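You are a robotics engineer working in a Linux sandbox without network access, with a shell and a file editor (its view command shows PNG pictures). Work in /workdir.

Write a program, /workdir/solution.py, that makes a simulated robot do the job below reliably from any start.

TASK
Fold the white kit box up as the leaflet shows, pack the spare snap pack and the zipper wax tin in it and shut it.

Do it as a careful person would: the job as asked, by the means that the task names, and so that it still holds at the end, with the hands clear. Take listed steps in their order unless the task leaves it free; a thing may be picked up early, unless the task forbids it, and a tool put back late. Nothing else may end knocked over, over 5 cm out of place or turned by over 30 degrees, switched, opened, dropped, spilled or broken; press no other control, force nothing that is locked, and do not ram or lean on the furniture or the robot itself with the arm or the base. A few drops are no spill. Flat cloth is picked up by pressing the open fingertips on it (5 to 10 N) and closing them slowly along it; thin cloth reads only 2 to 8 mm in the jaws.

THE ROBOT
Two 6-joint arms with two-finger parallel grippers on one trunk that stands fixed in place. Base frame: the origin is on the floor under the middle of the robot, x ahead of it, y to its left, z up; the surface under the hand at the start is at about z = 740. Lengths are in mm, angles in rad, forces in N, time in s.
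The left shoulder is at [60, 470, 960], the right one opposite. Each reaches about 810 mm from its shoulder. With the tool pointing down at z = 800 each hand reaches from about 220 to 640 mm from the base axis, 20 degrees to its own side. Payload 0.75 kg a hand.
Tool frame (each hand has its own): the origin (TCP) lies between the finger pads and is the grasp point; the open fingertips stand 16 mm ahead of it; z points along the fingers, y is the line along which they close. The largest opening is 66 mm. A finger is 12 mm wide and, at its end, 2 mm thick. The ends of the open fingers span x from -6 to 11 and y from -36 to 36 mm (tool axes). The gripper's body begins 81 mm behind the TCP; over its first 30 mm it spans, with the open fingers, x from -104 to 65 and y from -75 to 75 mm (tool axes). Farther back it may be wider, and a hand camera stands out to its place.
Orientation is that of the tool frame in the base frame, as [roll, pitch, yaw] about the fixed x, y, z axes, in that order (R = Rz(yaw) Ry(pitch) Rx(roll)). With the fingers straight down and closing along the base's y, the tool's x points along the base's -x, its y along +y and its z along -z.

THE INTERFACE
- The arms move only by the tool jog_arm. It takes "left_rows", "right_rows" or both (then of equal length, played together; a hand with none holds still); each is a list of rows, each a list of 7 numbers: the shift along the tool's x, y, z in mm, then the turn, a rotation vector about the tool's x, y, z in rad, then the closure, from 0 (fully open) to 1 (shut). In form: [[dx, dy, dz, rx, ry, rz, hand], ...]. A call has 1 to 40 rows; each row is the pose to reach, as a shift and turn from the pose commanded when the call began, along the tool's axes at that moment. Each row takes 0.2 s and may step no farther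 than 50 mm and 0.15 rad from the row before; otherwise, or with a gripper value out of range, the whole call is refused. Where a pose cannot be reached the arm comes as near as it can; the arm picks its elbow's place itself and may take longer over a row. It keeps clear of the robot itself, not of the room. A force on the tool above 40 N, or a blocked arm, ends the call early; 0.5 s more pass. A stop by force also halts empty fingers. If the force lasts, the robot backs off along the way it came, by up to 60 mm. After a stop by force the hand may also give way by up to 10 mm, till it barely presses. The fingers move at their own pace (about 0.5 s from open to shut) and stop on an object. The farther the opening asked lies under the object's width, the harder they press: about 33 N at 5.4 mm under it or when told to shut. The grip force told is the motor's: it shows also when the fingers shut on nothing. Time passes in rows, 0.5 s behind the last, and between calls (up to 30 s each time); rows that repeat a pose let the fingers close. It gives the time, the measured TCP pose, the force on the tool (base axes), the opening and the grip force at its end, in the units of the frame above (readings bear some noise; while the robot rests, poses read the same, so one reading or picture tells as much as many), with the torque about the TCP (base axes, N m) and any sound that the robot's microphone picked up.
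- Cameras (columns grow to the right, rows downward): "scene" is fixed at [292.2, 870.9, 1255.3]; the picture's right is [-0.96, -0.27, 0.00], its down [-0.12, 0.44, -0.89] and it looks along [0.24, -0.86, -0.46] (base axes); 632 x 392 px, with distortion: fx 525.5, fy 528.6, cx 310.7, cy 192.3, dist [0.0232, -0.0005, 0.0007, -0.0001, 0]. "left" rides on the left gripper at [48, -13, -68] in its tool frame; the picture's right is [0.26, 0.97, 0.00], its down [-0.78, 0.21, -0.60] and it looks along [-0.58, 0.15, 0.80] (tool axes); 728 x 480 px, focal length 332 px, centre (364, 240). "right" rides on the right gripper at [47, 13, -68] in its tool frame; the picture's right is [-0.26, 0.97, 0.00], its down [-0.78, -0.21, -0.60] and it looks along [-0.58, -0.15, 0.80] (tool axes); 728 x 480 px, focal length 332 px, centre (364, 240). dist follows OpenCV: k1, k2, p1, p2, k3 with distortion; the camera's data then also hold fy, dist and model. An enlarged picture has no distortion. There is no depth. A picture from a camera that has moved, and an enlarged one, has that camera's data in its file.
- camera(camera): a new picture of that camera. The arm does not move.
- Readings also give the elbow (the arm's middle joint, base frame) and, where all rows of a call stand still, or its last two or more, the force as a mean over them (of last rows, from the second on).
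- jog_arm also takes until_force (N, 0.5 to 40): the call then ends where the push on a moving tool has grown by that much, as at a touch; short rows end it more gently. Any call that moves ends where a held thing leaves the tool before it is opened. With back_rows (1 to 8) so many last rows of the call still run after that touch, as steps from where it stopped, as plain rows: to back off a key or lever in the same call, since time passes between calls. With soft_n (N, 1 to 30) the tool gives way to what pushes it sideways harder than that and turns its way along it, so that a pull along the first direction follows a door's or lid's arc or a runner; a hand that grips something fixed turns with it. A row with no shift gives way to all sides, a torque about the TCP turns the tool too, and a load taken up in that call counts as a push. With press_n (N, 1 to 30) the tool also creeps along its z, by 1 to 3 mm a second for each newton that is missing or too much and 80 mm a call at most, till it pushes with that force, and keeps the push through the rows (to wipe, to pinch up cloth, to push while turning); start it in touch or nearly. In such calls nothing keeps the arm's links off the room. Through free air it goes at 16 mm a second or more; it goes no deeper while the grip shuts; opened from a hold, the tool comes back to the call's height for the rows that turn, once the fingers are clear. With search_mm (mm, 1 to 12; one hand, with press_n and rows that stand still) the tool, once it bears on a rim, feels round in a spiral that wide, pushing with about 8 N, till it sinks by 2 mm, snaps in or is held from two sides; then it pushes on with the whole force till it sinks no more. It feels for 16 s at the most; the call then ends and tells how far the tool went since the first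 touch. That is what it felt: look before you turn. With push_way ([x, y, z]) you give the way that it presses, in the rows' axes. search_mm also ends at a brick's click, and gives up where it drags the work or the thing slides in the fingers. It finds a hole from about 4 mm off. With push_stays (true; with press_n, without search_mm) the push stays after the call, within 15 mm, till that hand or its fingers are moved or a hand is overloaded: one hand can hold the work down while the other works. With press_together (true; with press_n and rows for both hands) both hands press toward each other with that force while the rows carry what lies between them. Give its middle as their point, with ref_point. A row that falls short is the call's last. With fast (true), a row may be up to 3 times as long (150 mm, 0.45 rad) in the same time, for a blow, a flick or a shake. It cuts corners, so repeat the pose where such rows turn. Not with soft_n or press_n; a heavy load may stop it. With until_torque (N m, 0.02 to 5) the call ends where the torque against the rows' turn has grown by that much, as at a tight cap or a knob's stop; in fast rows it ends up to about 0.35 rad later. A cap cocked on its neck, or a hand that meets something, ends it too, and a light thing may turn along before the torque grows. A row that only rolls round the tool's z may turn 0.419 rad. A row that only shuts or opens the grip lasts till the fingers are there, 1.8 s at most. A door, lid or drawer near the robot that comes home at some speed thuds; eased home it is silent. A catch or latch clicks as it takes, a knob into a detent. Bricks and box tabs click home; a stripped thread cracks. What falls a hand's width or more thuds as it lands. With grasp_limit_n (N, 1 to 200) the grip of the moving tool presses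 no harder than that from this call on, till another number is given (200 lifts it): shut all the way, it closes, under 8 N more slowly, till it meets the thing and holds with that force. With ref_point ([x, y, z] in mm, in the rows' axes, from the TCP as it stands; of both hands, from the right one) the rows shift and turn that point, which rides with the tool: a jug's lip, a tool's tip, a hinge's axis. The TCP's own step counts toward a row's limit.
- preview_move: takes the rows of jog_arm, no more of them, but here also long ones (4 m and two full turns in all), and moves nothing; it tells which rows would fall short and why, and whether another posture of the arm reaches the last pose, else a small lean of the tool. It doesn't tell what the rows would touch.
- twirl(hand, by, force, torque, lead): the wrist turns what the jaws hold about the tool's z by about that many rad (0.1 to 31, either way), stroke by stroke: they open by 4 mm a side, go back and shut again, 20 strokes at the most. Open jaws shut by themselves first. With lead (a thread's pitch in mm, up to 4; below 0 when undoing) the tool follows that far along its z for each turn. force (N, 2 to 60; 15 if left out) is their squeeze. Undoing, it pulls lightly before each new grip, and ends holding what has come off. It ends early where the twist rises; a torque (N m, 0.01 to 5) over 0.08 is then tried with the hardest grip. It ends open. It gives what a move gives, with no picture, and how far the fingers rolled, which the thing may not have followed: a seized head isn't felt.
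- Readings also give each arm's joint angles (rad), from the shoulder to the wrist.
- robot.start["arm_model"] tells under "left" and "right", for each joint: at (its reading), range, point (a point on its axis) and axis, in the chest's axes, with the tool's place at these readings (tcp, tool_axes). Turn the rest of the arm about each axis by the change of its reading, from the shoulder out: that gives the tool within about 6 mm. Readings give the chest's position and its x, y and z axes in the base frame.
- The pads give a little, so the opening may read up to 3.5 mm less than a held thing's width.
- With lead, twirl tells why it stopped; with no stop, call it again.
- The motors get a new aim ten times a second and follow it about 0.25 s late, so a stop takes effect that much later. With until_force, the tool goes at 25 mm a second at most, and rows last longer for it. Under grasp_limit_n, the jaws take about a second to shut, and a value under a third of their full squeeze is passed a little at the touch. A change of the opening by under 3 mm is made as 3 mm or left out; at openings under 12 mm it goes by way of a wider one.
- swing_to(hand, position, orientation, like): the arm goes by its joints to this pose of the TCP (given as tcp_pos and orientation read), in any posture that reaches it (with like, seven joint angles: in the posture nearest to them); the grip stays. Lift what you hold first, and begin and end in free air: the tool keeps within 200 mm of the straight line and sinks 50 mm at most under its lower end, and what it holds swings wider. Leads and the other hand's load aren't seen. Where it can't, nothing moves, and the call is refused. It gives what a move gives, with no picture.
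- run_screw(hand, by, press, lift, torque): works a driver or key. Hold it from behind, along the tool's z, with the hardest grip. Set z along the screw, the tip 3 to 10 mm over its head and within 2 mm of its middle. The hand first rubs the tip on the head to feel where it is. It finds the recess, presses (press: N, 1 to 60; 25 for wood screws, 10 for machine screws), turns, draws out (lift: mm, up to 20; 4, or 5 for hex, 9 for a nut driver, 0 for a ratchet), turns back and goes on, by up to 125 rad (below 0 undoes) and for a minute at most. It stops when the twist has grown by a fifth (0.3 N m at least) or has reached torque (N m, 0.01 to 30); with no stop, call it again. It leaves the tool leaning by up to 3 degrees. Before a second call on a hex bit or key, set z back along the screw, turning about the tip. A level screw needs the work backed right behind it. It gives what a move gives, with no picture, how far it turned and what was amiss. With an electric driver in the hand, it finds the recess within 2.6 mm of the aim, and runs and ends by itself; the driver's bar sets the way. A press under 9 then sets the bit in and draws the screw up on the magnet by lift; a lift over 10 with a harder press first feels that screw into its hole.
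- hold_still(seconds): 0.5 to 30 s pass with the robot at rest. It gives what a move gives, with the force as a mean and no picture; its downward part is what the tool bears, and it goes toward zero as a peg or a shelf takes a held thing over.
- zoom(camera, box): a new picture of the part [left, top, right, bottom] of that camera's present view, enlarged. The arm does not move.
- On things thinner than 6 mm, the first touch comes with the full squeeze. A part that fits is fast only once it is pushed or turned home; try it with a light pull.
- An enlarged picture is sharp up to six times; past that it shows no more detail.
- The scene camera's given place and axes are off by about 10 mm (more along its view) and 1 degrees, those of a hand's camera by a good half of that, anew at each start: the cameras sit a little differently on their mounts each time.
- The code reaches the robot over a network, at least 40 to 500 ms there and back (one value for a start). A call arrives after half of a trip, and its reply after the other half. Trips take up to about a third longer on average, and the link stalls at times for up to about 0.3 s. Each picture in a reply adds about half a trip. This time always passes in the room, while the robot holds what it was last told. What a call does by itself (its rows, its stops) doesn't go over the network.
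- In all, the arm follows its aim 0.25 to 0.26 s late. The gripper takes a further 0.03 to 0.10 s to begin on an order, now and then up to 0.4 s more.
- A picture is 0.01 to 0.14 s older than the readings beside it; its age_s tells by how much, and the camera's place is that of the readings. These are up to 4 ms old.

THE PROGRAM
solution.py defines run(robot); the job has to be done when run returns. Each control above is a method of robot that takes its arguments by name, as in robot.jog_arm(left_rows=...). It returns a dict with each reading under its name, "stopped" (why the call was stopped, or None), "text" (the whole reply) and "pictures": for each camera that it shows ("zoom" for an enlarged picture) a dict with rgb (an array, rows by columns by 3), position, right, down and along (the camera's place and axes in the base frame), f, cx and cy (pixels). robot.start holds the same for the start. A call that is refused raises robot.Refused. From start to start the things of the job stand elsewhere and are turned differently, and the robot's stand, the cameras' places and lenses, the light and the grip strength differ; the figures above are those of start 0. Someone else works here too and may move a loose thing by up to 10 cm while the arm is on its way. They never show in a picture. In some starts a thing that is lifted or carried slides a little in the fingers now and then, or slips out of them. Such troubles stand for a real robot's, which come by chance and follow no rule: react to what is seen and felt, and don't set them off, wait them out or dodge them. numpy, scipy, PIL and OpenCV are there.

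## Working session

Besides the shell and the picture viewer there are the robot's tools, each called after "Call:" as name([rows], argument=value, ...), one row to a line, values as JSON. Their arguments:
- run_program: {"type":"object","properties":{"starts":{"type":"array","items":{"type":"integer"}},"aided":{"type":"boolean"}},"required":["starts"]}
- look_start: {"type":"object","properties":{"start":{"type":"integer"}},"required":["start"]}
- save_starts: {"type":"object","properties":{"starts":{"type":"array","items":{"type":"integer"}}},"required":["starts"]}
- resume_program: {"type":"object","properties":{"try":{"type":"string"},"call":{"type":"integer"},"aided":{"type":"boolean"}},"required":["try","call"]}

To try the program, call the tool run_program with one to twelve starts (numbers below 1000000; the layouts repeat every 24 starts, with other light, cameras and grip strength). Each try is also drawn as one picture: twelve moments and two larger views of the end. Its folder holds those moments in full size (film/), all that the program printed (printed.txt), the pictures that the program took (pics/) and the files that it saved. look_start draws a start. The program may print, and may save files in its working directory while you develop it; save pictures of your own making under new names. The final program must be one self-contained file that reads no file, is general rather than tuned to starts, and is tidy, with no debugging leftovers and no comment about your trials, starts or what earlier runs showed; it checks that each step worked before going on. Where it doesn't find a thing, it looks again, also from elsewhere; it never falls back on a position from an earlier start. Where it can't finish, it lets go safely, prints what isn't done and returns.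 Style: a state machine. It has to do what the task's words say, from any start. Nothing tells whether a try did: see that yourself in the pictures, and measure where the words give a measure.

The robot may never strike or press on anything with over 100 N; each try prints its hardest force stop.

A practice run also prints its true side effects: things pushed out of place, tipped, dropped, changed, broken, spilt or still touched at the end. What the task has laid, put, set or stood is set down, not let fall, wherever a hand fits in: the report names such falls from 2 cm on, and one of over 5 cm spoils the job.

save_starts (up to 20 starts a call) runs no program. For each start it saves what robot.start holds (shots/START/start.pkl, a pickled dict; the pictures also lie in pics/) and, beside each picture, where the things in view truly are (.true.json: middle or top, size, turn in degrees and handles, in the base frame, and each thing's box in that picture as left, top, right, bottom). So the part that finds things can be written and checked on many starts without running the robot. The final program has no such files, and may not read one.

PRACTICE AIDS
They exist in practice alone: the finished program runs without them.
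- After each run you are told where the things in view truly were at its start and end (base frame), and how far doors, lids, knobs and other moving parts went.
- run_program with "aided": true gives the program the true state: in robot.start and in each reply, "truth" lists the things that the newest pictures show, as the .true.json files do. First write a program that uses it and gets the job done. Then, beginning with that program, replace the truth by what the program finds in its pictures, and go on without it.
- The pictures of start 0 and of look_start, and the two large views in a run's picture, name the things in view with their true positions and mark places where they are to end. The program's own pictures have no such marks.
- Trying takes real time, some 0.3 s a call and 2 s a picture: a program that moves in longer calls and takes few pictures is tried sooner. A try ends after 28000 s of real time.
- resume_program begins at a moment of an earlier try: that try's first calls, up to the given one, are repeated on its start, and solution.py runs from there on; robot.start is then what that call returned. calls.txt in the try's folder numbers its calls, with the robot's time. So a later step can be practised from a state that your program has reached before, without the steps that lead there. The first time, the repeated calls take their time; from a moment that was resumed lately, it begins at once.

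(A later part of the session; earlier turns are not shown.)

Call:
run_program(starts=[100009,100012,100014,100018,100020,100024,100026,100027,100029,100030])

```text
start 100009: the program ran to its end; ended at 981 s after 519 calls; force stops 0; side effects: none; picture: runs/070_start100009/film.png
truly, at the start (base frame, mm): white kit box middle [422.0, -42.0, 741.0], turned -14.0 degrees; spare snap pack middle [433.0, -338.0, 749.0], turned -40.0 degrees; white kit box inside top [422.0, -40.0, 743.0], turned -14.0 degrees; zipper wax tin middle [318.0, -262.0, 749.0], turned 31.0 degrees; sixth portlight turn button middle [349.0, 720.0, 782.0], turned to 0.0 degrees (shut 0.0, open 90.0); blue window panel middle [385.0, 565.0, 753.0], turned -90.0 degrees; eighth portlight turn button middle [471.0, 720.0, 782.0], turned to 0.0 degrees (shut 0.0, open 90.0); bug screen middle [540.0, 590.0, 750.0], turned -90.0 degrees; white kit box inner wall middle [384.0, -193.0, 741.0], turned to -0.0 degrees (shut 90.0, open 0.0); white kit box wall top middle [391.0, -163.0, 741.0], turned to -0.0 degrees (shut 90.0, open 0.0); white kit box front wall middle [399.0, -133.0, 741.0], turned to -0.0 degrees (shut 90.0, open 0.0); white kit box right front ear middle [510.0, -159.0, 741.0], turned to -0.0 degrees (shut 90.0, open 0.0); white kit box left front ear middle [288.0, -104.0, 741.0], turned to -0.0 degrees (shut 90.0, open 0.0)
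truly, at the end (base frame, mm): white kit box middle [392.0, -75.0, 741.0], turned 22.0 degrees; white kit box wall top middle [415.0, -134.0, 797.0], turned to 89.2 degrees (shut 90.0, open 0.0); white kit box left side middle [312.0, -107.0, 769.0], turned to 90.4 degrees (shut 90.0, open 0.0); white kit box left lid wing middle [316.0, -100.0, 773.0], turned to 96.0 degrees (shut 90.0, open 0.0); white kit box front wall middle [417.0, -137.0, 769.0], turned to 89.5 degrees (shut 90.0, open 0.0); white kit box inner wall middle [414.0, -131.0, 769.0], turned to 90.1 degrees (shut 90.0, open 0.0); white kit box lid flap middle [412.0, -127.0, 767.0], turned to 84.6 degrees (shut 90.0, open 0.0); white kit box lid middle [389.0, -69.0, 793.0], turned to 95.1 degrees (shut 90.0, open 0.0); white kit box back wall middle [367.0, -12.0, 769.0], turned to 87.9 degrees (shut 90.0, open 0.0); white kit box right lid wing middle [463.0, -42.0, 773.0], turned to 98.8 degrees (shut 90.0, open 0.0); white kit box right side middle [472.0, -43.0, 769.0], turned to 89.9 degrees (shut 90.0, open 0.0); kit box leaflet middle [707.0, 169.0, 873.0], turned -85.0 degrees; blue window panel middle [385.0, 565.0, 753.0], turned -90.0 degrees
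truly, parts that move: sixth portlight turn button turns from 0 (shut) to 90 (open) degrees: 0 at the start, 0 to 0 on the way, 0 at the end; eighth portlight turn button turns from 0 (shut) to 90 (open) degrees: 0 at the start, 0 to 0 on the way, 0 at the end; white kit box inner wall turns from 90 (shut) to 0 (open) degrees: -0 at the start, -0 to 100.6 on the way, 90.1 at the end; white kit box wall top turns from 90 (shut) to 0 (open) degrees: -0 at the start, -0 to 97.9 on the way, 89.2 at the end; white kit box front wall turns from 90 (shut) to 0 (open) degrees: -0 at the start, -0.6 to 90.5 on the way, 89.5 at the end; white kit box right front ear turns from 90 (shut) to 0 (open) degrees: -0 at the start, -28.5 to 156.1 on the way, 89.6 at the end; white kit box left front ear turns from 90 (shut) to 0 (open) degrees: -0 at the start, -55.8 to 160 on the way, 89.6 at the end; white kit box left lid wing turns from 90 (shut) to 0 (open) degrees: 0 at the start, 0 to 163.7 on the way, 96 at the end
The box is folded, packed and shut.

start 100012: the program ran to its end; ended at 1229 s after 617 calls; force stops 0; side effects: none; picture: runs/070_start100012/film.png
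truly, at the start (base frame, mm): white kit box middle [414.0, 114.0, 741.0], turned 136.0 degrees; spare snap pack middle [573.0, -359.0, 749.0], turned -75.0 degrees; white kit box inside top [413.0, 113.0, 743.0], turned 136.0 degrees; zipper wax tin middle [341.0, -246.0, 749.0], turned -121.0 degrees; white kit box right back ear middle [268.0, 127.0, 741.0], turned to 0.0 degrees (shut 90.0, open 0.0); white kit box right lid wing middle [211.0, 51.0, 741.0], turned to 0.0 degrees (shut 90.0, open 0.0); white kit box back wall middle [349.0, 46.0, 741.0], turned to -0.0 degrees (shut 90.0, open 0.0); white kit box right side middle [332.0, 194.0, 741.0], turned to 0.0 degrees (shut 90.0, open 0.0); white kit box lid middle [287.0, -18.0, 741.0], turned to -0.0 degrees (shut 90.0, open 0.0); white kit box lid flap middle [229.0, -78.0, 741.0], turned to 0.0 degrees (shut 90.0, open 0.0); white kit box left lid wing middle [359.0, -91.0, 741.0], turned to 0.0 degrees (shut 90.0, open 0.0); white kit box right front ear middle [396.0, 260.0, 741.0], turned to -0.0 degrees (shut 90.0, open 0.0); white kit box left back ear middle [432.0, -31.0, 741.0], turned to 0.0 degrees (shut 90.0, open 0.0); white kit box front wall middle [480.0, 182.0, 741.0], turned to -0.0 degrees (shut 90.0, open 0.0); white kit box left side middle [497.0, 35.0, 741.0], turned to -0.0 degrees (shut 90.0, open 0.0); white kit box wall top middle [501.0, 205.0, 741.0], turned to -0.0 degrees (shut 90.0, open 0.0)
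truly, at the end (base frame, mm): white kit box middle [389.0, -62.0, 741.0], turned 21.0 degrees; white kit box wall top middle [412.0, -121.0, 797.0], turned to 90.3 degrees (shut 90.0, open 0.0); white kit box left front ear middle [359.0, -142.0, 769.0], turned to 89.6 degrees (shut 90.0, open 0.0); white kit box front wall middle [414.0, -124.0, 769.0], turned to 89.5 degrees (shut 90.0, open 0.0); white kit box left side middle [309.0, -93.0, 769.0], turned to 89.8 degrees (shut 90.0, open 0.0); white kit box left lid wing middle [313.0, -86.0, 773.0], turned to 96.2 degrees (shut 90.0, open 0.0); white kit box inner wall middle [411.0, -118.0, 769.0], turned to 88.9 degrees (shut 90.0, open 0.0); white kit box lid flap middle [409.0, -113.0, 767.0], turned to 84.6 degrees (shut 90.0, open 0.0); white kit box lid middle [387.0, -55.0, 793.0], turned to 95.2 degrees (shut 90.0, open 0.0); white kit box right front ear middle [465.0, -100.0, 769.0], turned to 89.6 degrees (shut 90.0, open 0.0); white kit box back wall middle [365.0, 1.0, 769.0], turned to 87.9 degrees (shut 90.0, open 0.0); white kit box right back ear middle [419.0, 18.0, 769.0], turned to 89.5 degrees (shut 90.0, open 0.0); white kit box right lid wing middle [461.0, -28.0, 773.0], turned to 98.7 degrees (shut 90.0, open 0.0); white kit box right side middle [470.0, -31.0, 769.0], turned to 90.4 degrees (shut 90.0, open 0.0); kit box leaflet middle [715.0, 191.0, 873.0], turned -86.0 degrees; blue window panel middle [385.0, 565.0, 753.0], turned -90.0 degrees
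truly, parts that move: white kit box right back ear turns from 90 (shut) to 0 (open) degrees: 0 at the start, -57.3 to 161.4 on the way, 89.5 at the end; white kit box right lid wing turns from 90 (shut) to 0 (open) degrees: 0 at the start, 0 to 168.3 on the way, 98.7 at the end; white kit box back wall turns from 90 (shut) to 0 (open) degrees: -0 at the start, -1.9 to 90.5 on the way, 87.9 at the end; white kit box right side turns from 90 (shut) to 0 (open) degrees: 0 at the start, 0 to 154.5 on the way, 90.4 at the end; white kit box lid turns from 90 (shut) to 0 (open) degrees: -0 at the start, -0.2 to 95.2 on the way, 95.2 at the end; white kit box lid flap turns from 90 (shut) to 0 (open) degrees: 0 at the start, 0 to 111.1 on the way, 84.6 at the end; white kit box left lid wing turns from 90 (shut) to 0 (open) degrees: 0 at the start, 0 to 164.9 on the way, 96.2 at the end; white kit box right front ear turns from 90 (shut) to 0 (open) degrees: -0 at the start, -57.3 to 157.1 on the way, 89.6 at the end
The box is folded, packed and shut.

start 100014: the program ran to its end; ended at 1264 s after 594 calls; force stops 0; side effects: none; picture: runs/070_start100014/film.png
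truly, at the start (base frame, mm): white kit box middle [477.0, -49.0, 741.0], turned 25.0 degrees; spare snap pack middle [430.0, -284.0, 749.0], turned 138.0 degrees; white kit box inside top [476.0, -47.0, 743.0], turned 25.0 degrees; zipper wax tin middle [322.0, -243.0, 749.0], turned 75.0 degrees; white kit box left lid wing middle [305.0, 76.0, 741.0], turned to 0.0 degrees (shut 90.0, open 0.0); white kit box left back ear middle [334.0, -13.0, 741.0], turned to 0.0 degrees (shut 90.0, open 0.0); white kit box lid middle [399.0, 117.0, 741.0], turned to -0.0 degrees (shut 90.0, open 0.0); white kit box back wall middle [436.0, 37.0, 741.0], turned to -0.0 degrees (shut 90.0, open 0.0); white kit box left front ear middle [413.0, -181.0, 741.0], turned to -0.0 degrees (shut 90.0, open 0.0); white kit box lid flap middle [363.0, 194.0, 741.0], turned to 0.0 degrees (shut 90.0, open 0.0); white kit box left side middle [373.0, -97.0, 741.0], turned to 0.0 degrees (shut 90.0, open 0.0); white kit box right lid wing middle [490.0, 163.0, 741.0], turned to 0.0 degrees (shut 90.0, open 0.0); white kit box right back ear middle [540.0, 84.0, 741.0], turned to 0.0 degrees (shut 90.0, open 0.0); white kit box inner wall middle [543.0, -189.0, 741.0], turned to -0.0 degrees (shut 90.0, open 0.0); white kit box wall top middle [530.0, -162.0, 741.0], turned to -0.0 degrees (shut 90.0, open 0.0); white kit box front wall middle [517.0, -134.0, 741.0], turned to -0.0 degrees (shut 90.0, open 0.0)
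truly, at the end (base frame, mm): white kit box middle [388.0, -52.0, 741.0], turned 21.0 degrees; white kit box wall top middle [411.0, -112.0, 797.0], turned to 90.2 degrees (shut 90.0, open 0.0); white kit box front wall middle [412.0, -115.0, 769.0], turned to 89.5 degrees (shut 90.0, open 0.0); white kit box inner wall middle [409.0, -108.0, 769.0], turned to 89.1 degrees (shut 90.0, open 0.0); white kit box left side middle [307.0, -83.0, 769.0], turned to 90.4 degrees (shut 90.0, open 0.0); white kit box left lid wing middle [312.0, -76.0, 773.0], turned to 97.5 degrees (shut 90.0, open 0.0); white kit box lid flap middle [408.0, -104.0, 767.0], turned to 84.6 degrees (shut 90.0, open 0.0); white kit box lid middle [385.0, -46.0, 793.0], turned to 95.2 degrees (shut 90.0, open 0.0); white kit box right front ear middle [464.0, -91.0, 769.0], turned to 89.6 degrees (shut 90.0, open 0.0); white kit box back wall middle [364.0, 11.0, 769.0], turned to 87.9 degrees (shut 90.0, open 0.0); white kit box right lid wing middle [460.0, -19.0, 773.0], turned to 97.5 degrees (shut 90.0, open 0.0); white kit box right side middle [468.0, -21.0, 769.0], turned to 90.5 degrees (shut 90.0, open 0.0); kit box leaflet middle [724.0, 208.0, 873.0], turned -90.0 degrees; blue window panel middle [385.0, 565.0, 753.0], turned -90.0 degrees
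truly, parts that move: white kit box left lid wing turns from 90 (shut) to 0 (open) degrees: 0 at the start, 0 to 166.6 on the way, 97.5 at the end; white kit box left back ear turns from 90 (shut) to 0 (open) degrees: 0 at the start, -52.3 to 160.5 on the way, 92.2 at the end; white kit box lid turns from 90 (shut) to 0 (open) degrees: -0 at the start, -0.3 to 95.2 on the way, 95.2 at the end; white kit box back wall turns from 90 (shut) to 0 (open) degrees: -0 at the start, -2.6 to 90.5 on the way, 87.9 at the end; white kit box left front ear turns from 90 (shut) to 0 (open) degrees: -0 at the start, -52.3 to 160.2 on the way, 89.6 at the end; white kit box lid flap turns from 90 (shut) to 0 (open) degrees: 0 at the start, 0 to 107 on the way, 84.6 at the end; white kit box left side turns from 90 (shut) to 0 (open) degrees: 0 at the start, 0 to 153 on the way, 90.4 at the end; white kit box right lid wing turns from 90 (shut) to 0 (open) degrees: 0 at the start, 0 to 166.7 on the way, 97.5 at the end
Giving up, as tucking the flap in did not work. Not done: tucking the flap in, pressing the lid shut.

start 100018: the program ran to its end; ended at 1083 s after 556 calls; force stops 0; side effects: none; picture: runs/070_start100018/film.png
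truly, at the start (base frame, mm): white kit box middle [435.0, 42.0, 741.0], turned 2.0 degrees; spare snap pack middle [668.0, -240.0, 749.0], turned -91.0 degrees; white kit box inside top [435.0, 44.0, 743.0], turned 2.0 degrees; zipper wax tin middle [520.0, -252.0, 749.0], turned 139.0 degrees; white kit box left side middle [321.0, 38.0, 741.0], turned to -0.0 degrees (shut 90.0, open 0.0); white kit box left back ear middle [317.0, 130.0, 741.0], turned to 0.0 degrees (shut 90.0, open 0.0); white kit box left front ear middle [325.0, -55.0, 741.0], turned to -0.0 degrees (shut 90.0, open 0.0); white kit box back wall middle [431.0, 137.0, 741.0], turned to -0.0 degrees (shut 90.0, open 0.0); white kit box front wall middle [439.0, -52.0, 741.0], turned to -0.0 degrees (shut 90.0, open 0.0); white kit box wall top middle [440.0, -83.0, 741.0], turned to -0.0 degrees (shut 90.0, open 0.0); white kit box inner wall middle [442.0, -113.0, 741.0], turned to -0.0 degrees (shut 90.0, open 0.0); white kit box left lid wing middle [325.0, 224.0, 741.0], turned to 0.0 degrees (shut 90.0, open 0.0); white kit box right side middle [549.0, 47.0, 741.0], turned to 0.0 degrees (shut 90.0, open 0.0); white kit box lid middle [428.0, 226.0, 741.0], turned to 0.0 degrees (shut 90.0, open 0.0); white kit box right back ear middle [545.0, 140.0, 741.0], turned to 0.0 degrees (shut 90.0, open 0.0); white kit box right front ear middle [553.0, -45.0, 741.0], turned to -0.0 degrees (shut 90.0, open 0.0)
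truly, at the end (base frame, mm): white kit box middle [439.0, -81.0, 741.0], turned 22.0 degrees; white kit box wall top middle [463.0, -140.0, 797.0], turned to 89.7 degrees (shut 90.0, open 0.0); white kit box left side middle [359.0, -113.0, 769.0], turned to 89.8 degrees (shut 90.0, open 0.0); white kit box left lid wing middle [362.0, -107.0, 773.0], turned to 92.9 degrees (shut 90.0, open 0.0); white kit box lid middle [436.0, -75.0, 793.0], turned to 95.1 degrees (shut 90.0, open 0.0); white kit box front wall middle [464.0, -143.0, 769.0], turned to 89.5 degrees (shut 90.0, open 0.0); white kit box inner wall middle [461.0, -137.0, 769.0], turned to 89.6 degrees (shut 90.0, open 0.0); white kit box lid flap middle [459.0, -132.0, 767.0], turned to 84.6 degrees (shut 90.0, open 0.0); white kit box back wall middle [414.0, -18.0, 769.0], turned to 87.9 degrees (shut 90.0, open 0.0); white kit box right lid wing middle [510.0, -47.0, 773.0], turned to 100.3 degrees (shut 90.0, open 0.0); white kit box right back ear middle [468.0, -1.0, 768.0], turned to 89.5 degrees (shut 90.0, open 0.0); white kit box right side middle [519.0, -49.0, 769.0], turned to 91.0 degrees (shut 90.0, open 0.0)
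truly, parts that move: white kit box left side turns from 90 (shut) to 0 (open) degrees: -0 at the start, -0 to 146.9 on the way, 89.8 at the end; white kit box left back ear turns from 90 (shut) to 0 (open) degrees: 0 at the start, -27.9 to 161.2 on the way, 93 at the end; white kit box left front ear turns from 90 (shut) to 0 (open) degrees: -0 at the start, -27.9 to 158.3 on the way, 89.6 at the end; white kit box back wall turns from 90 (shut) to 0 (open) degrees: -0 at the start, -4.3 to 90.6 on the way, 87.9 at the end; white kit box front wall turns from 90 (shut) to 0 (open) degrees: -0 at the start, -0.1 to 90.4 on the way, 89.5 at the end; white kit box wall top turns from 90 (shut) to 0 (open) degrees: -0 at the start, -0 to 96.9 on the way, 89.7 at the end; white kit box inner wall turns from 90 (shut) to 0 (open) degrees: -0 at the start, -0 to 109 on the way, 89.6 at the end; white kit box left lid wing turns from 90 (shut) to 0 (open) degrees: 0 at the start, 0 to 159.2 on the way, 92.9 at the end
The box is folded, packed and shut.

start 100020: the program ran to its end; ended at 1185 s after 534 calls; force stops 0; side effects: none; picture: runs/070_start100020/film.png
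truly, at the start (base frame, mm): white kit box middle [410.0, 29.0, 741.0], turned 11.0 degrees; spare snap pack middle [527.0, -258.0, 749.0], turned -147.0 degrees; white kit box inside top [410.0, 31.0, 743.0], turned 11.0 degrees; zipper wax tin middle [430.0, -288.0, 749.0], turned -105.0 degrees; white kit box left back ear middle [280.0, 98.0, 741.0], turned to 0.0 degrees (shut 90.0, open 0.0); white kit box left side middle [298.0, 7.0, 741.0], turned to -0.0 degrees (shut 90.0, open 0.0); white kit box back wall middle [391.0, 122.0, 741.0], turned to -0.0 degrees (shut 90.0, open 0.0); white kit box left front ear middle [316.0, -84.0, 741.0], turned to -0.0 degrees (shut 90.0, open 0.0); white kit box left lid wing middle [273.0, 192.0, 741.0], turned to 0.0 degrees (shut 90.0, open 0.0); white kit box lid middle [374.0, 209.0, 741.0], turned to 0.0 degrees (shut 90.0, open 0.0); white kit box front wall middle [429.0, -63.0, 741.0], turned to -0.0 degrees (shut 90.0, open 0.0); white kit box wall top middle [435.0, -93.0, 741.0], turned to -0.0 degrees (shut 90.0, open 0.0); white kit box inner wall middle [441.0, -123.0, 741.0], turned to -0.0 degrees (shut 90.0, open 0.0); white kit box right back ear middle [503.0, 143.0, 741.0], turned to 0.0 degrees (shut 90.0, open 0.0); white kit box right side middle [522.0, 52.0, 741.0], turned to 0.0 degrees (shut 90.0, open 0.0); white kit box lid flap middle [357.0, 292.0, 741.0], turned to 0.0 degrees (shut 90.0, open 0.0)
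truly, at the end (base frame, mm): white kit box middle [393.0, -62.0, 741.0], turned 21.0 degrees; white kit box wall top middle [415.0, -121.0, 797.0], turned to 90.4 degrees (shut 90.0, open 0.0); white kit box front wall middle [416.0, -124.0, 769.0], turned to 89.5 degrees (shut 90.0, open 0.0); white kit box inner wall middle [414.0, -118.0, 769.0], turned to 88.8 degrees (shut 90.0, open 0.0); white kit box left lid wing middle [316.0, -85.0, 773.0], turned to 97.1 degrees (shut 90.0, open 0.0); white kit box left side middle [312.0, -92.0, 769.0], turned to 90.4 degrees (shut 90.0, open 0.0); white kit box lid flap middle [412.0, -114.0, 767.0], turned to 84.9 degrees (shut 90.0, open 0.0); white kit box lid middle [390.0, -55.0, 793.0], turned to 94.9 degrees (shut 90.0, open 0.0); white kit box back wall middle [369.0, 1.0, 769.0], turned to 87.9 degrees (shut 90.0, open 0.0); white kit box right side middle [474.0, -31.0, 769.0], turned to 89.8 degrees (shut 90.0, open 0.0); blue window panel middle [385.0, 565.0, 753.0], turned -90.0 degrees; kit box leaflet middle [723.0, 205.0, 873.0], turned -88.0 degrees
truly, parts that move: white kit box left back ear turns from 90 (shut) to 0 (open) degrees: 0 at the start, -51.6 to 160.2 on the way, 89.5 at the end; white kit box left side turns from 90 (shut) to 0 (open) degrees: -0 at the start, -0 to 152.8 on the way, 90.4 at the end; white kit box back wall turns from 90 (shut) to 0 (open) degrees: -0 at the start, -3.1 to 90.5 on the way, 87.9 at the end; white kit box left front ear turns from 90 (shut) to 0 (open) degrees: -0 at the start, -51.6 to 158.4 on the way, 89.6 at the end; white kit box left lid wing turns from 90 (shut) to 0 (open) degrees: 0 at the start, 0 to 165.2 on the way, 97.1 at the end; white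 kit box lid turns from 90 (shut) to 0 (open) degrees: 0 at the start, 0 to 94.9 on the way, 94.9 at the end; white kit box front wall turns from 90 (shut) to 0 (open) degrees: -0 at the start, -0.5 to 90.4 on the way, 89.5 at the end; white kit box wall top turns from 90 (shut) to 0 (open) degrees: -0 at the start, -0.1 to 97.7 on the way, 90.4 at the end
The box is folded, packed and shut.

start 100024: the program ran to its end; ended at 1174 s after 548 calls; force stops 0; side effects: none; picture: runs/070_start100024/film.png
truly, at the start (base frame, mm): white kit box middle [424.0, 148.0, 741.0], turned 150.0 degrees; spare snap pack middle [529.0, -242.0, 749.0], turned 49.0 degrees; white kit box inside top [423.0, 147.0, 743.0], turned 150.0 degrees; zipper wax tin middle [436.0, -319.0, 749.0], turned 28.0 degrees; white kit box right back ear middle [279.0, 126.0, 741.0], turned to 0.0 degrees (shut 90.0, open 0.0); white kit box right side middle [326.0, 206.0, 741.0], turned to -0.0 degrees (shut 90.0, open 0.0); white kit box lid flap middle [289.0, -83.0, 741.0], turned to -0.0 degrees (shut 90.0, open 0.0); white kit box back wall middle [377.0, 67.0, 741.0], turned to 0.0 degrees (shut 90.0, open 0.0); white kit box right lid wing middle [242.0, 39.0, 741.0], turned to 0.0 degrees (shut 90.0, open 0.0); white kit box lid middle [332.0, -10.0, 741.0], turned to 0.0 degrees (shut 90.0, open 0.0); white kit box right front ear middle [372.0, 285.0, 741.0], turned to -0.0 degrees (shut 90.0, open 0.0); white kit box front wall middle [472.0, 229.0, 741.0], turned to -0.0 degrees (shut 90.0, open 0.0); white kit box left lid wing middle [419.0, -64.0, 741.0], turned to 0.0 degrees (shut 90.0, open 0.0); white kit box wall top middle [487.0, 256.0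, 741.0], turned to -0.0 degrees (shut 90.0, open 0.0); white kit box left back ear middle [476.0, 11.0, 741.0], turned to 0.0 degrees (shut 90.0, open 0.0); white kit box left side middle [523.0, 90.0, 741.0], turned to -0.0 degrees (shut 90.0, open 0.0)
truly, at the end (base frame, mm): white kit box middle [393.0, -71.0, 741.0], turned 20.0 degrees; white kit box wall top middle [415.0, -131.0, 797.0], turned to 89.9 degrees (shut 90.0, open 0.0); white kit box left lid wing middle [317.0, -94.0, 774.0], turned to 97.7 degrees (shut 90.0, open 0.0); white kit box left side middle [311.0, -101.0, 769.0], turned to 89.8 degrees (shut 90.0, open 0.0); white kit box front wall middle [416.0, -134.0, 769.0], turned to 89.5 degrees (shut 90.0, open 0.0); white kit box inner wall middle [413.0, -127.0, 769.0], turned to 89.4 degrees (shut 90.0, open 0.0); white kit box lid flap middle [412.0, -123.0, 768.0], turned to 85.4 degrees (shut 90.0, open 0.0); white kit box lid middle [390.0, -65.0, 794.0], turned to 94.4 degrees (shut 90.0, open 0.0); white kit box back wall middle [369.0, -8.0, 769.0], turned to 88.0 degrees (shut 90.0, open 0.0); white kit box right lid wing middle [465.0, -40.0, 774.0], turned to 97.5 degrees (shut 90.0, open 0.0); white kit box right side middle [474.0, -42.0, 769.0], turned to 89.9 degrees (shut 90.0, open 0.0); white kit box right back ear middle [425.0, 7.0, 769.0], turned to 91.6 degrees (shut 90.0, open 0.0); kit box leaflet middle [713.0, 258.0, 873.0], turned -87.0 degrees
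truly, parts that move: white kit box right back ear turns from 90 (shut) to 0 (open) degrees: 0 at the start, -45.3 to 159.6 on the way, 91.6 at the end; white kit box right side turns from 90 (shut) to 0 (open) degrees: -0 at the start, -0 to 151.2 on the way, 89.9 at the end; white kit box lid flap turns from 90 (shut) to 0 (open) degrees: -0 at the start, -0 to 116.6 on the way, 85.4 at the end; white kit box back wall turns from 90 (shut) to 0 (open) degrees: 0 at the start, -2.5 to 90.5 on the way, 88 at the end; white kit box right lid wing turns from 90 (shut) to 0 (open) degrees: 0 at the start, 0 to 165.7 on the way, 97.5 at the end; white kit box lid turns from 90 (shut) to 0 (open) degrees: 0 at the start, -0.4 to 94.4 on the way, 94.4 at the end; white kit box right front ear turns from 90 (shut) to 0 (open) degrees: -0 at the start, -45.3 to 156.5 on the way, 89.6 at the end; white kit box front wall turns from 90 (shut) to 0 (open) degrees: -0 at the start, -0.3 to 90.4 on the way, 89.5 at the end
The box is folded, packed and shut.

start 100026: the program ran to its end; ended at 1053 s after 522 calls; force stops 0; side effects: none; picture: runs/070_start100026/film.png
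truly, at the start (base frame, mm): white kit box middle [465.0, 27.0, 741.0], turned 9.0 degrees; spare snap pack middle [661.0, -192.0, 749.0], turned 100.0 degrees; white kit box inside top [464.0, 29.0, 743.0], turned 9.0 degrees; zipper wax tin middle [526.0, -216.0, 749.0], turned 169.0 degrees; white kit box left back ear middle [338.0, 101.0, 741.0], turned to 0.0 degrees (shut 90.0, open 0.0); white kit box left side middle [352.0, 9.0, 741.0], turned to 0.0 degrees (shut 90.0, open 0.0); white kit box left lid wing middle [335.0, 195.0, 741.0], turned to 0.0 degrees (shut 90.0, open 0.0); white kit box back wall middle [450.0, 120.0, 741.0], turned to -0.0 degrees (shut 90.0, open 0.0); white kit box lid middle [437.0, 208.0, 741.0], turned to 0.0 degrees (shut 90.0, open 0.0); white kit box left front ear middle [366.0, -82.0, 741.0], turned to -0.0 degrees (shut 90.0, open 0.0); white kit box lid flap middle [424.0, 291.0, 741.0], turned to 0.0 degrees (shut 90.0, open 0.0); white kit box front wall middle [479.0, -66.0, 741.0], turned to -0.0 degrees (shut 90.0, open 0.0); white kit box right back ear middle [563.0, 136.0, 741.0], turned to 0.0 degrees (shut 90.0, open 0.0); white kit box right lid wing middle [537.0, 227.0, 741.0], turned to 0.0 degrees (shut 90.0, open 0.0); white kit box wall top middle [484.0, -97.0, 741.0], turned to -0.0 degrees (shut 90.0, open 0.0); white kit box right side middle [577.0, 44.0, 741.0], turned to 0.0 degrees (shut 90.0, open 0.0)
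truly, at the end (base frame, mm): white kit box middle [434.0, -52.0, 741.0], turned 21.0 degrees; white kit box wall top middle [457.0, -111.0, 797.0], turned to 87.7 degrees (shut 90.0, open 0.0); white kit box left side middle [353.0, -83.0, 769.0], turned to 89.8 degrees (shut 90.0, open 0.0); white kit box left lid wing middle [357.0, -76.0, 773.0], turned to 95.2 degrees (shut 90.0, open 0.0); white kit box front wall middle [458.0, -114.0, 769.0], turned to 89.5 degrees (shut 90.0, open 0.0); white kit box inner wall middle [455.0, -108.0, 770.0], turned to 91.6 degrees (shut 90.0, open 0.0); white kit box lid flap middle [454.0, -103.0, 767.0], turned to 84.9 degrees (shut 90.0, open 0.0); white kit box lid middle [431.0, -45.0, 793.0], turned to 94.9 degrees (shut 90.0, open 0.0); white kit box back wall middle [409.0, 11.0, 769.0], turned to 87.9 degrees (shut 90.0, open 0.0); white kit box right side middle [514.0, -21.0, 769.0], turned to 89.8 degrees (shut 90.0, open 0.0)
truly, parts that move: white kit box left back ear turns from 90 (shut) to 0 (open) degrees: 0 at the start, -36.7 to 159.4 on the way, 89.9 at the end; white kit box left side turns from 90 (shut) to 0 (open) degrees: 0 at the start, 0 to 149 on the way, 89.8 at the end; white kit box left lid wing turns from 90 (shut) to 0 (open) degrees: 0 at the start, 0 to 162.8 on the way, 95.2 at the end; white kit box back wall turns from 90 (shut) to 0 (open) degrees: -0 at the start, -5.3 to 90.5 on the way, 87.9 at the end; white kit box lid turns from 90 (shut) to 0 (open) degrees: 0 at the start, -0.1 to 95.1 on the way, 94.9 at the end; white kit box left front ear turns from 90 (shut) to 0 (open) degrees: -0 at the start, -36.8 to 158.9 on the way, 89.6 at the end; white kit box lid flap turns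 from 90 (shut) to 0 (open) degrees: 0 at the start, 0 to 112 on the way, 84.9 at the end; white kit box front wall turns from 90 (shut) to 0 (open) degrees: -0 at the start, -0.1 to 90.4 on the way, 89.5 at the end
The box is folded, packed and shut.

start 100027: the program ran to its end; ended at 1023 s after 527 calls; force stops 0; side effects: none; picture: runs/070_start100027/film.png
truly, at the start (base frame, mm): white kit box middle [416.0, -7.0, 741.0], turned 6.0 degrees; spare snap pack middle [344.0, -257.0, 749.0], turned -98.0 degrees; white kit box inside top [415.0, -5.0, 743.0], turned 6.0 degrees; zipper wax tin middle [450.0, -260.0, 749.0], turned 97.0 degrees; white kit box left back ear middle [293.0, 73.0, 741.0], turned to 0.0 degrees (shut 90.0, open 0.0); white kit box back wall middle [406.0, 87.0, 741.0], turned to -0.0 degrees (shut 90.0, open 0.0); white kit box left side middle [302.0, -19.0, 741.0], turned to 0.0 degrees (shut 90.0, open 0.0); white kit box left lid wing middle [294.0, 167.0, 741.0], turned to 0.0 degrees (shut 90.0, open 0.0); white kit box lid middle [396.0, 175.0, 741.0], turned to 0.0 degrees (shut 90.0, open 0.0); white kit box right back ear middle [519.0, 97.0, 741.0], turned to 0.0 degrees (shut 90.0, open 0.0); white kit box right lid wing middle [498.0, 189.0, 741.0], turned to 0.0 degrees (shut 90.0, open 0.0); white kit box lid flap middle [387.0, 259.0, 741.0], turned to 0.0 degrees (shut 90.0, open 0.0); white kit box left front ear middle [312.0, -111.0, 741.0], turned to -0.0 degrees (shut 90.0, open 0.0); white kit box front wall middle [426.0, -101.0, 741.0], turned to -0.0 degrees (shut 90.0, open 0.0); white kit box right side middle [529.0, 5.0, 741.0], turned to 0.0 degrees (shut 90.0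, open 0.0); white kit box wall top middle [429.0, -132.0, 741.0], turned to -0.0 degrees (shut 90.0, open 0.0)
truly, at the end (base frame, mm): white kit box middle [386.0, -69.0, 741.0], turned 20.0 degrees; white kit box wall top middle [408.0, -129.0, 797.0], turned to 89.3 degrees (shut 90.0, open 0.0); white kit box front wall middle [409.0, -132.0, 769.0], turned to 89.5 degrees (shut 90.0, open 0.0); white kit box inner wall middle [407.0, -125.0, 769.0], turned to 90.0 degrees (shut 90.0, open 0.0); white kit box left side middle [305.0, -99.0, 769.0], turned to 90.4 degrees (shut 90.0, open 0.0); white kit box left lid wing middle [310.0, -92.0, 773.0], turned to 96.5 degrees (shut 90.0, open 0.0); white kit box lid flap middle [405.0, -121.0, 767.0], turned to 84.6 degrees (shut 90.0, open 0.0); white kit box lid middle [384.0, -63.0, 793.0], turned to 95.2 degrees (shut 90.0, open 0.0); white kit box back wall middle [363.0, -6.0, 769.0], turned to 87.9 degrees (shut 90.0, open 0.0); white kit box right back ear middle [418.0, 10.0, 769.0], turned to 89.5 degrees (shut 90.0, open 0.0); white kit box right lid wing middle [459.0, -37.0, 773.0], turned to 95.7 degrees (shut 90.0, open 0.0); white kit box right side middle [467.0, -40.0, 769.0], turned to 89.8 degrees (shut 90.0, open 0.0); kit box leaflet middle [715.0, 197.0, 873.0], turned -89.0 degrees; blue window panel middle [385.0, 565.0, 753.0], turned -90.0 degrees
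truly, parts that move: white kit box left back ear turns from 90 (shut) to 0 (open) degrees: 0 at the start, -57.5 to 162.7 on the way, 89.7 at the end; white kit box back wall turns from 90 (shut) to 0 (open) degrees: -0 at the start, -3.2 to 90.5 on the way, 87.9 at the end; white kit box left side turns from 90 (shut) to 0 (open) degrees: 0 at the start, 0 to 154.6 on the way, 90.4 at the end; white kit box left lid wing turns from 90 (shut) to 0 (open) degrees: 0 at the start, 0 to 165.6 on the way, 96.5 at the end; white kit box lid turns from 90 (shut) to 0 (open) degrees: 0 at the start, -0.1 to 95.2 on the way, 95.2 at the end; white kit box right back ear turns from 90 (shut) to 0 (open) degrees: 0 at the start, -41.5 to 158.1 on the way, 89.5 at the end; white kit box right lid wing turns from 90 (shut) to 0 (open) degrees: 0 at the start, 0 to 163.9 on the way, 95.7 at the end; white kit box lid flap turns from 90 (shut) to 0 (open) degrees: 0 at the start, 0 to 110.7 on the way, 84.6 at the end
The box is folded, packed and shut.

start 100029: the program ran to its end; ended at 1004 s after 537 calls; force stops 0; side effects: none; picture: runs/070_start100029/film.png
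truly, at the start (base frame, mm): white kit box middle [441.0, 42.0, 741.0], turned -13.0 degrees; spare snap pack middle [396.0, -218.0, 749.0], turned -30.0 degrees; white kit box inside top [441.0, 43.0, 743.0], turned -13.0 degrees; zipper wax tin middle [664.0, -131.0, 749.0], turned -124.0 degrees; white kit box inner wall middle [406.0, -110.0, 741.0], turned to -0.0 degrees (shut 90.0, open 0.0); white kit box left side middle [330.0, 67.0, 741.0], turned to 0.0 degrees (shut 90.0, open 0.0); white kit box left back ear middle [351.0, 158.0, 741.0], turned to 0.0 degrees (shut 90.0, open 0.0); white kit box wall top middle [413.0, -80.0, 741.0], turned to -0.0 degrees (shut 90.0, open 0.0); white kit box back wall middle [462.0, 133.0, 741.0], turned to 0.0 degrees (shut 90.0, open 0.0); white kit box left front ear middle [309.0, -23.0, 741.0], turned to -0.0 degrees (shut 90.0, open 0.0); white kit box front wall middle [420.0, -50.0, 741.0], turned to -0.0 degrees (shut 90.0, open 0.0); white kit box left lid wing middle [383.0, 246.0, 741.0], turned to 0.0 degrees (shut 90.0, open 0.0); white kit box lid middle [483.0, 220.0, 741.0], turned to 0.0 degrees (shut 90.0, open 0.0); white kit box right front ear middle [531.0, -74.0, 741.0], turned to -0.0 degrees (shut 90.0, open 0.0); white kit box right side middle [552.0, 16.0, 741.0], turned to 0.0 degrees (shut 90.0, open 0.0); white kit box right back ear middle [573.0, 106.0, 741.0], turned to 0.0 degrees (shut 90.0, open 0.0)
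truly, at the end (base frame, mm): white kit box middle [436.0, -69.0, 741.0], turned 19.0 degrees; white kit box left front ear middle [403.0, -148.0, 769.0], turned to 89.6 degrees (shut 90.0, open 0.0); white kit box wall top middle [457.0, -129.0, 797.0], turned to 88.6 degrees (shut 90.0, open 0.0); white kit box left side middle [354.0, -98.0, 769.0], turned to 89.7 degrees (shut 90.0, open 0.0); white kit box left lid wing middle [358.0, -91.0, 773.0], turned to 94.2 degrees (shut 90.0, open 0.0); white kit box front wall middle [458.0, -132.0, 769.0], turned to 89.5 degrees (shut 90.0, open 0.0); white kit box inner wall middle [456.0, -126.0, 770.0], turned to 90.7 degrees (shut 90.0, open 0.0); white kit box lid middle [434.0, -63.0, 794.0], turned to 94.9 degrees (shut 90.0, open 0.0); white kit box lid flap middle [454.0, -121.0, 768.0], turned to 84.9 degrees (shut 90.0, open 0.0); white kit box right front ear middle [511.0, -110.0, 769.0], turned to 89.6 degrees (shut 90.0, open 0.0); white kit box back wall middle [414.0, -6.0, 769.0], turned to 87.9 degrees (shut 90.0, open 0.0); white kit box right lid wing middle [509.0, -38.0, 773.0], turned to 98.0 degrees (shut 90.0, open 0.0); white kit box right side middle [518.0, -41.0, 769.0], turned to 89.7 degrees (shut 90.0, open 0.0)
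truly, parts that move: white kit box inner wall turns from 90 (shut) to 0 (open) degrees: -0 at the start, -0 to 100.7 on the way, 90.7 at the end; white kit box left side turns from 90 (shut) to 0 (open) degrees: 0 at the start, 0 to 150.6 on the way, 89.7 at the end; white kit box left back ear turns from 90 (shut) to 0 (open) degrees: 0 at the start, -43 to 160.1 on the way, 89.5 at the end; white kit box wall top turns from 90 (shut) to 0 (open) degrees: -0 at the start, -0 to 97.5 on the way, 88.6 at the end; white kit box back wall turns from 90 (shut) to 0 (open) degrees: 0 at the start, -2.7 to 90.5 on the way, 87.9 at the end; white kit box left front ear turns from 90 (shut) to 0 (open) degrees: -0 at the start, -43 to 157.5 on the way, 89.6 at the end; white kit box front wall turns from 90 (shut) to 0 (open) degrees: -0 at the start, -0.2 to 90.5 on the way, 89.5 at the end; white kit box left lid wing turns from 90 (shut) to 0 (open) degrees: 0 at the start, 0 to 161.6 on the way, 94.2 at the end
The box is folded, packed and shut.

start 100030: the program ran to its end; ended at 1078 s after 553 calls; force stops 0; side effects: none; picture: runs/070_start100030/film.png
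truly, at the start (base frame, mm): white kit box middle [370.0, -21.0, 741.0], turned -6.0 degrees; spare snap pack middle [547.0, -222.0, 749.0], turned -143.0 degrees; white kit box inside top [371.0, -20.0, 743.0], turned -6.0 degrees; zipper wax tin middle [456.0, -292.0, 749.0], turned 74.0 degrees; white kit box back wall middle [380.0, 72.0, 741.0], turned to -0.0 degrees (shut 90.0, open 0.0); white kit box left back ear middle [267.0, 83.0, 741.0], turned to 0.0 degrees (shut 90.0, open 0.0); white kit box left side middle [257.0, -9.0, 741.0], turned to -0.0 degrees (shut 90.0, open 0.0); white kit box inner wall middle [354.0, -176.0, 741.0], turned to -0.0 degrees (shut 90.0, open 0.0); white kit box lid middle [390.0, 161.0, 741.0], turned to -0.0 degrees (shut 90.0, open 0.0); white kit box right back ear middle [494.0, 59.0, 741.0], turned to 0.0 degrees (shut 90.0, open 0.0); white kit box right side middle [484.0, -34.0, 741.0], turned to 0.0 degrees (shut 90.0, open 0.0); white kit box front wall middle [360.0, -115.0, 741.0], turned to -0.0 degrees (shut 90.0, open 0.0); white kit box wall top middle [357.0, -146.0, 741.0], turned to -0.0 degrees (shut 90.0, open 0.0); white kit box left lid wing middle [288.0, 175.0, 741.0], turned to 0.0 degrees (shut 90.0, open 0.0); white kit box left front ear middle [247.0, -101.0, 741.0], turned to -0.0 degrees (shut 90.0, open 0.0); white kit box right lid wing middle [492.0, 153.0, 741.0], turned to 0.0 degrees (shut 90.0, open 0.0)
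truly, at the end (base frame, mm): white kit box middle [393.0, -62.0, 741.0], turned 21.0 degrees; white kit box wall top middle [416.0, -122.0, 797.0], turned to 89.7 degrees (shut 90.0, open 0.0); white kit box left front ear middle [363.0, -142.0, 769.0], turned to 89.6 degrees (shut 90.0, open 0.0); white kit box front wall middle [417.0, -125.0, 769.0], turned to 89.5 degrees (shut 90.0, open 0.0); white kit box left side middle [312.0, -94.0, 769.0], turned to 89.8 degrees (shut 90.0, open 0.0); white kit box left lid wing middle [317.0, -86.0, 773.0], turned to 97.1 degrees (shut 90.0, open 0.0); white kit box inner wall middle [415.0, -118.0, 769.0], turned to 89.5 degrees (shut 90.0, open 0.0); white kit box lid flap middle [413.0, -114.0, 767.0], turned to 84.6 degrees (shut 90.0, open 0.0); white kit box lid middle [391.0, -56.0, 793.0], turned to 95.2 degrees (shut 90.0, open 0.0); white kit box right front ear middle [469.0, -101.0, 769.0], turned to 89.6 degrees (shut 90.0, open 0.0); white kit box right back ear middle [424.0, 17.0, 769.0], turned to 89.5 degrees (shut 90.0, open 0.0); white kit box back wall middle [369.0, 1.0, 769.0], turned to 87.9 degrees (shut 90.0, open 0.0); white kit box right lid wing middle [466.0, -29.0, 773.0], turned to 95.1 degrees (shut 90.0, open 0.0); white kit box right side middle [474.0, -31.0, 769.0], turned to 90.1 degrees (shut 90.0, open 0.0); kit box leaflet middle [714.0, 294.0, 873.0], turned -88.0 degrees
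truly, parts that move: white kit box back wall turns from 90 (shut) to 0 (open) degrees: -0 at the start, -2.2 to 90.5 on the way, 87.9 at the end; white kit box left back ear turns from 90 (shut) to 0 (open) degrees: 0 at the start, -42.4 to 161.7 on the way, 89.5 at the end; white kit box left side turns from 90 (shut) to 0 (open) degrees: -0 at the start, -0 to 150.5 on the way, 89.8 at the end; white kit box inner wall turns from 90 (shut) to 0 (open) degrees: -0 at the start, -0 to 100.4 on the way, 89.5 at the end; white kit box lid turns from 90 (shut) to 0 (open) degrees: -0 at the start, -0.1 to 95.2 on the way, 95.2 at the end; white kit box right back ear turns from 90 (shut) to 0 (open) degrees: 0 at the start, -64.4 to 162.2 on the way, 89.5 at the end; white kit box right side turns from 90 (shut) to 0 (open) degrees: 0 at the start, 0 to 156.7 on the way, 90.1 at the end; white kit box front wall turns from 90 (shut) to 0 (open) degrees: -0 at the start, -0.1 to 90.4 on the way, 89.5 at the end
The box is folded, packed and shut.
```

View /workdir/runs/070_start100014/film.png

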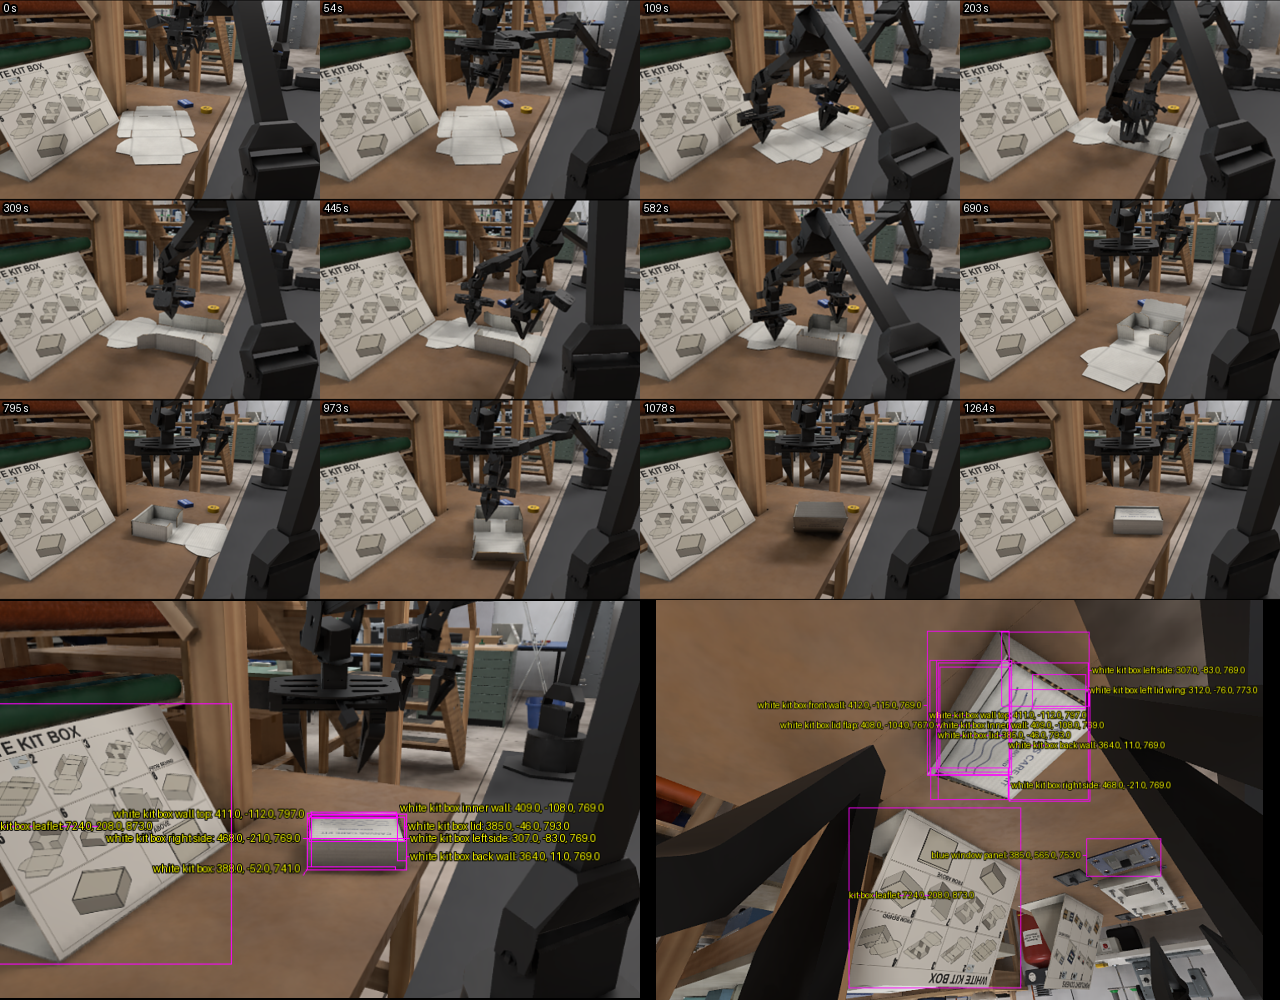

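```bash
cd /workdir; ls runs/070_start100014 runs/070_start100014/pics | tail -24; tail -75 runs/070_start100014/calls.txt | cut -c1-150
```

```text
602_zoom.json
602_zoom.png
603_left.json
603_left.png
604_right.json
604_right.png
611_right.json
611_right.png
613_zoom.json
613_zoom.png
614_left.json
614_left.png
615_right.json
615_right.png
622_right.json
622_right.png
624_zoom.json
624_zoom.png
625_left.json
625_left.png
626_right.json
626_right.png
634_right.json
634_right.png
520 1109.1 s jog_arm
521 1110.3 s jog_arm
522 1112.3 s jog_arm
523 1114.1 s jog_arm
524 1117.2 s jog_arm
525 1117.5 s camera
526 1117.9 s zoom
527 1118.2 s camera
528 1118.6 s camera
529 1121.0 s jog_arm
530 1126.6 s jog_arm
531 1126.8 s zoom
532 1129.4 s jog_arm
533 1130.4 s jog_arm
534 1131.4 s jog_arm
535 1133.0 s jog_arm
536 1133.9 s jog_arm
537 1142.7 s jog_arm
538 1144.1 s jog_arm
539 1144.3 s zoom
540 1144.8 s camera
541 1145.2 s camera
542 1151.6 s jog_arm
543 1152.6 s jog_arm
544 1157.4 s jog_arm
545 1159.2 s jog_arm
546 1162.3 s jog_arm
547 1162.6 s camera
548 1165.3 s jog_arm
549 1165.5 s zoom
550 1165.9 s camera
551 1166.3 s camera
552 1172.5 s jog_arm
553 1177.3 s jog_arm
554 1179.7 s jog_arm
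555 1182.8 s jog_arm
556 1183.1 s camera
557 1185.8 s jog_arm
558 1186.1 s zoom
559 1186.5 s camera
560 1186.9 s camera
561 1193.4 s jog_arm
562 1194.4 s jog_arm
563 1195.4 s jog_arm
564 1200.0 s jog_arm
565 1202.5 s jog_arm
566 1205.7 s jog_arm
567 1206.0 s camera
568 1208.7 s jog_arm
569 1208.9 s zoom
570 1209.3 s camera
571 1209.8 s camera
572 1215.9 s jog_arm
573 1217.0 s jog_arm
574 1218.0 s jog_arm
575 1222.8 s jog_arm
576 1225.9 s jog_arm
577 1229.1 s jog_arm
578 1229.4 s camera
579 1232.1 s jog_arm
580 1232.3 s zoom
581 1232.8 s camera
582 1233.2 s camera
583 1239.4 s jog_arm
584 1240.3 s jog_arm
585 1241.3 s jog_arm
586 1246.3 s jog_arm
587 1249.4 s jog_arm
588 1252.6 s jog_arm
589 1252.9 s camera
590 1255.6 s jog_arm
591 1256.8 s jog_arm
592 1257.7 s jog_arm
593 1259.7 s jog_arm
594 1264.3 s jog_arm
```

```bash
cd /workdir && cat mont.py; ls runs/070_start100014/pics | grep png | tail -32 | tr '\n' ' '; python - <<'E'
import cv2,numpy as np,glob,os
d='runs/070_start100014/pics/'
fs=sorted(glob.glob(d+'*.png'))
# lone right pictures near the end
names=[os.path.basename(f) for f in fs]
lone=[f for i,f in enumerate(fs) if 'right' in f and 'left' not in names[i-1] and int(names[i][:3])>570]
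print(lone)
ims=[cv2.imread(f) for f in lone][:4]
cv2.imwrite('/tmp/m.png',np.vstack([np.hstack(ims[:2]),np.hstack(ims[2:4])]))
E
```

```text
import sys,glob
from PIL import Image,ImageDraw
# mont.py cols scale files...
cols=int(sys.argv[1]);sc=float(sys.argv[2]);f=[p for a in sys.argv[3:] for p in sorted(glob.glob(a))]
I=[Image.open(p).convert('RGB') for p in f];w=int(max(i.width for i in I)*sc);h=int(max(i.height for i in I)*sc)
W=Image.new('RGB',(w*cols,h*((len(I)+cols-1)//cols)))
for k,i in enumerate(I):
    i=i.resize((int(i.width*sc),int(i.height*sc)),Image.LANCZOS);ImageDraw.Draw(i).text((2,2),f[k].split('/')[-1],fill=(0,255,0));W.paste(i,((k%cols)*w,(k//cols)*h))
W.save('/workdir/pics/m.png');print(W.size,len(I))
541_scene.png 542_zoom.png 543_left.png 544_right.png 547_zoom.png 551_right.png 559_zoom.png 568_scene.png 569_zoom.png 570_left.png 571_right.png 574_zoom.png 582_zoom.png 583_left.png 584_right.png 590_right.png 592_zoom.png 593_left.png 594_right.png 600_right.png 602_zoom.png 603_left.png 604_right.png 611_right.png 613_zoom.png 614_left.png 615_right.png 622_right.png 624_zoom.png 625_left.png 626_right.png 634_right.png ['runs/070_start100014/pics/590_right.png', 'runs/070_start100014/pics/600_right.png', 'runs/070_start100014/pics/611_right.png', 'runs/070_start100014/pics/622_right.png', 'runs/070_start100014/pics/634_right.png']
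```

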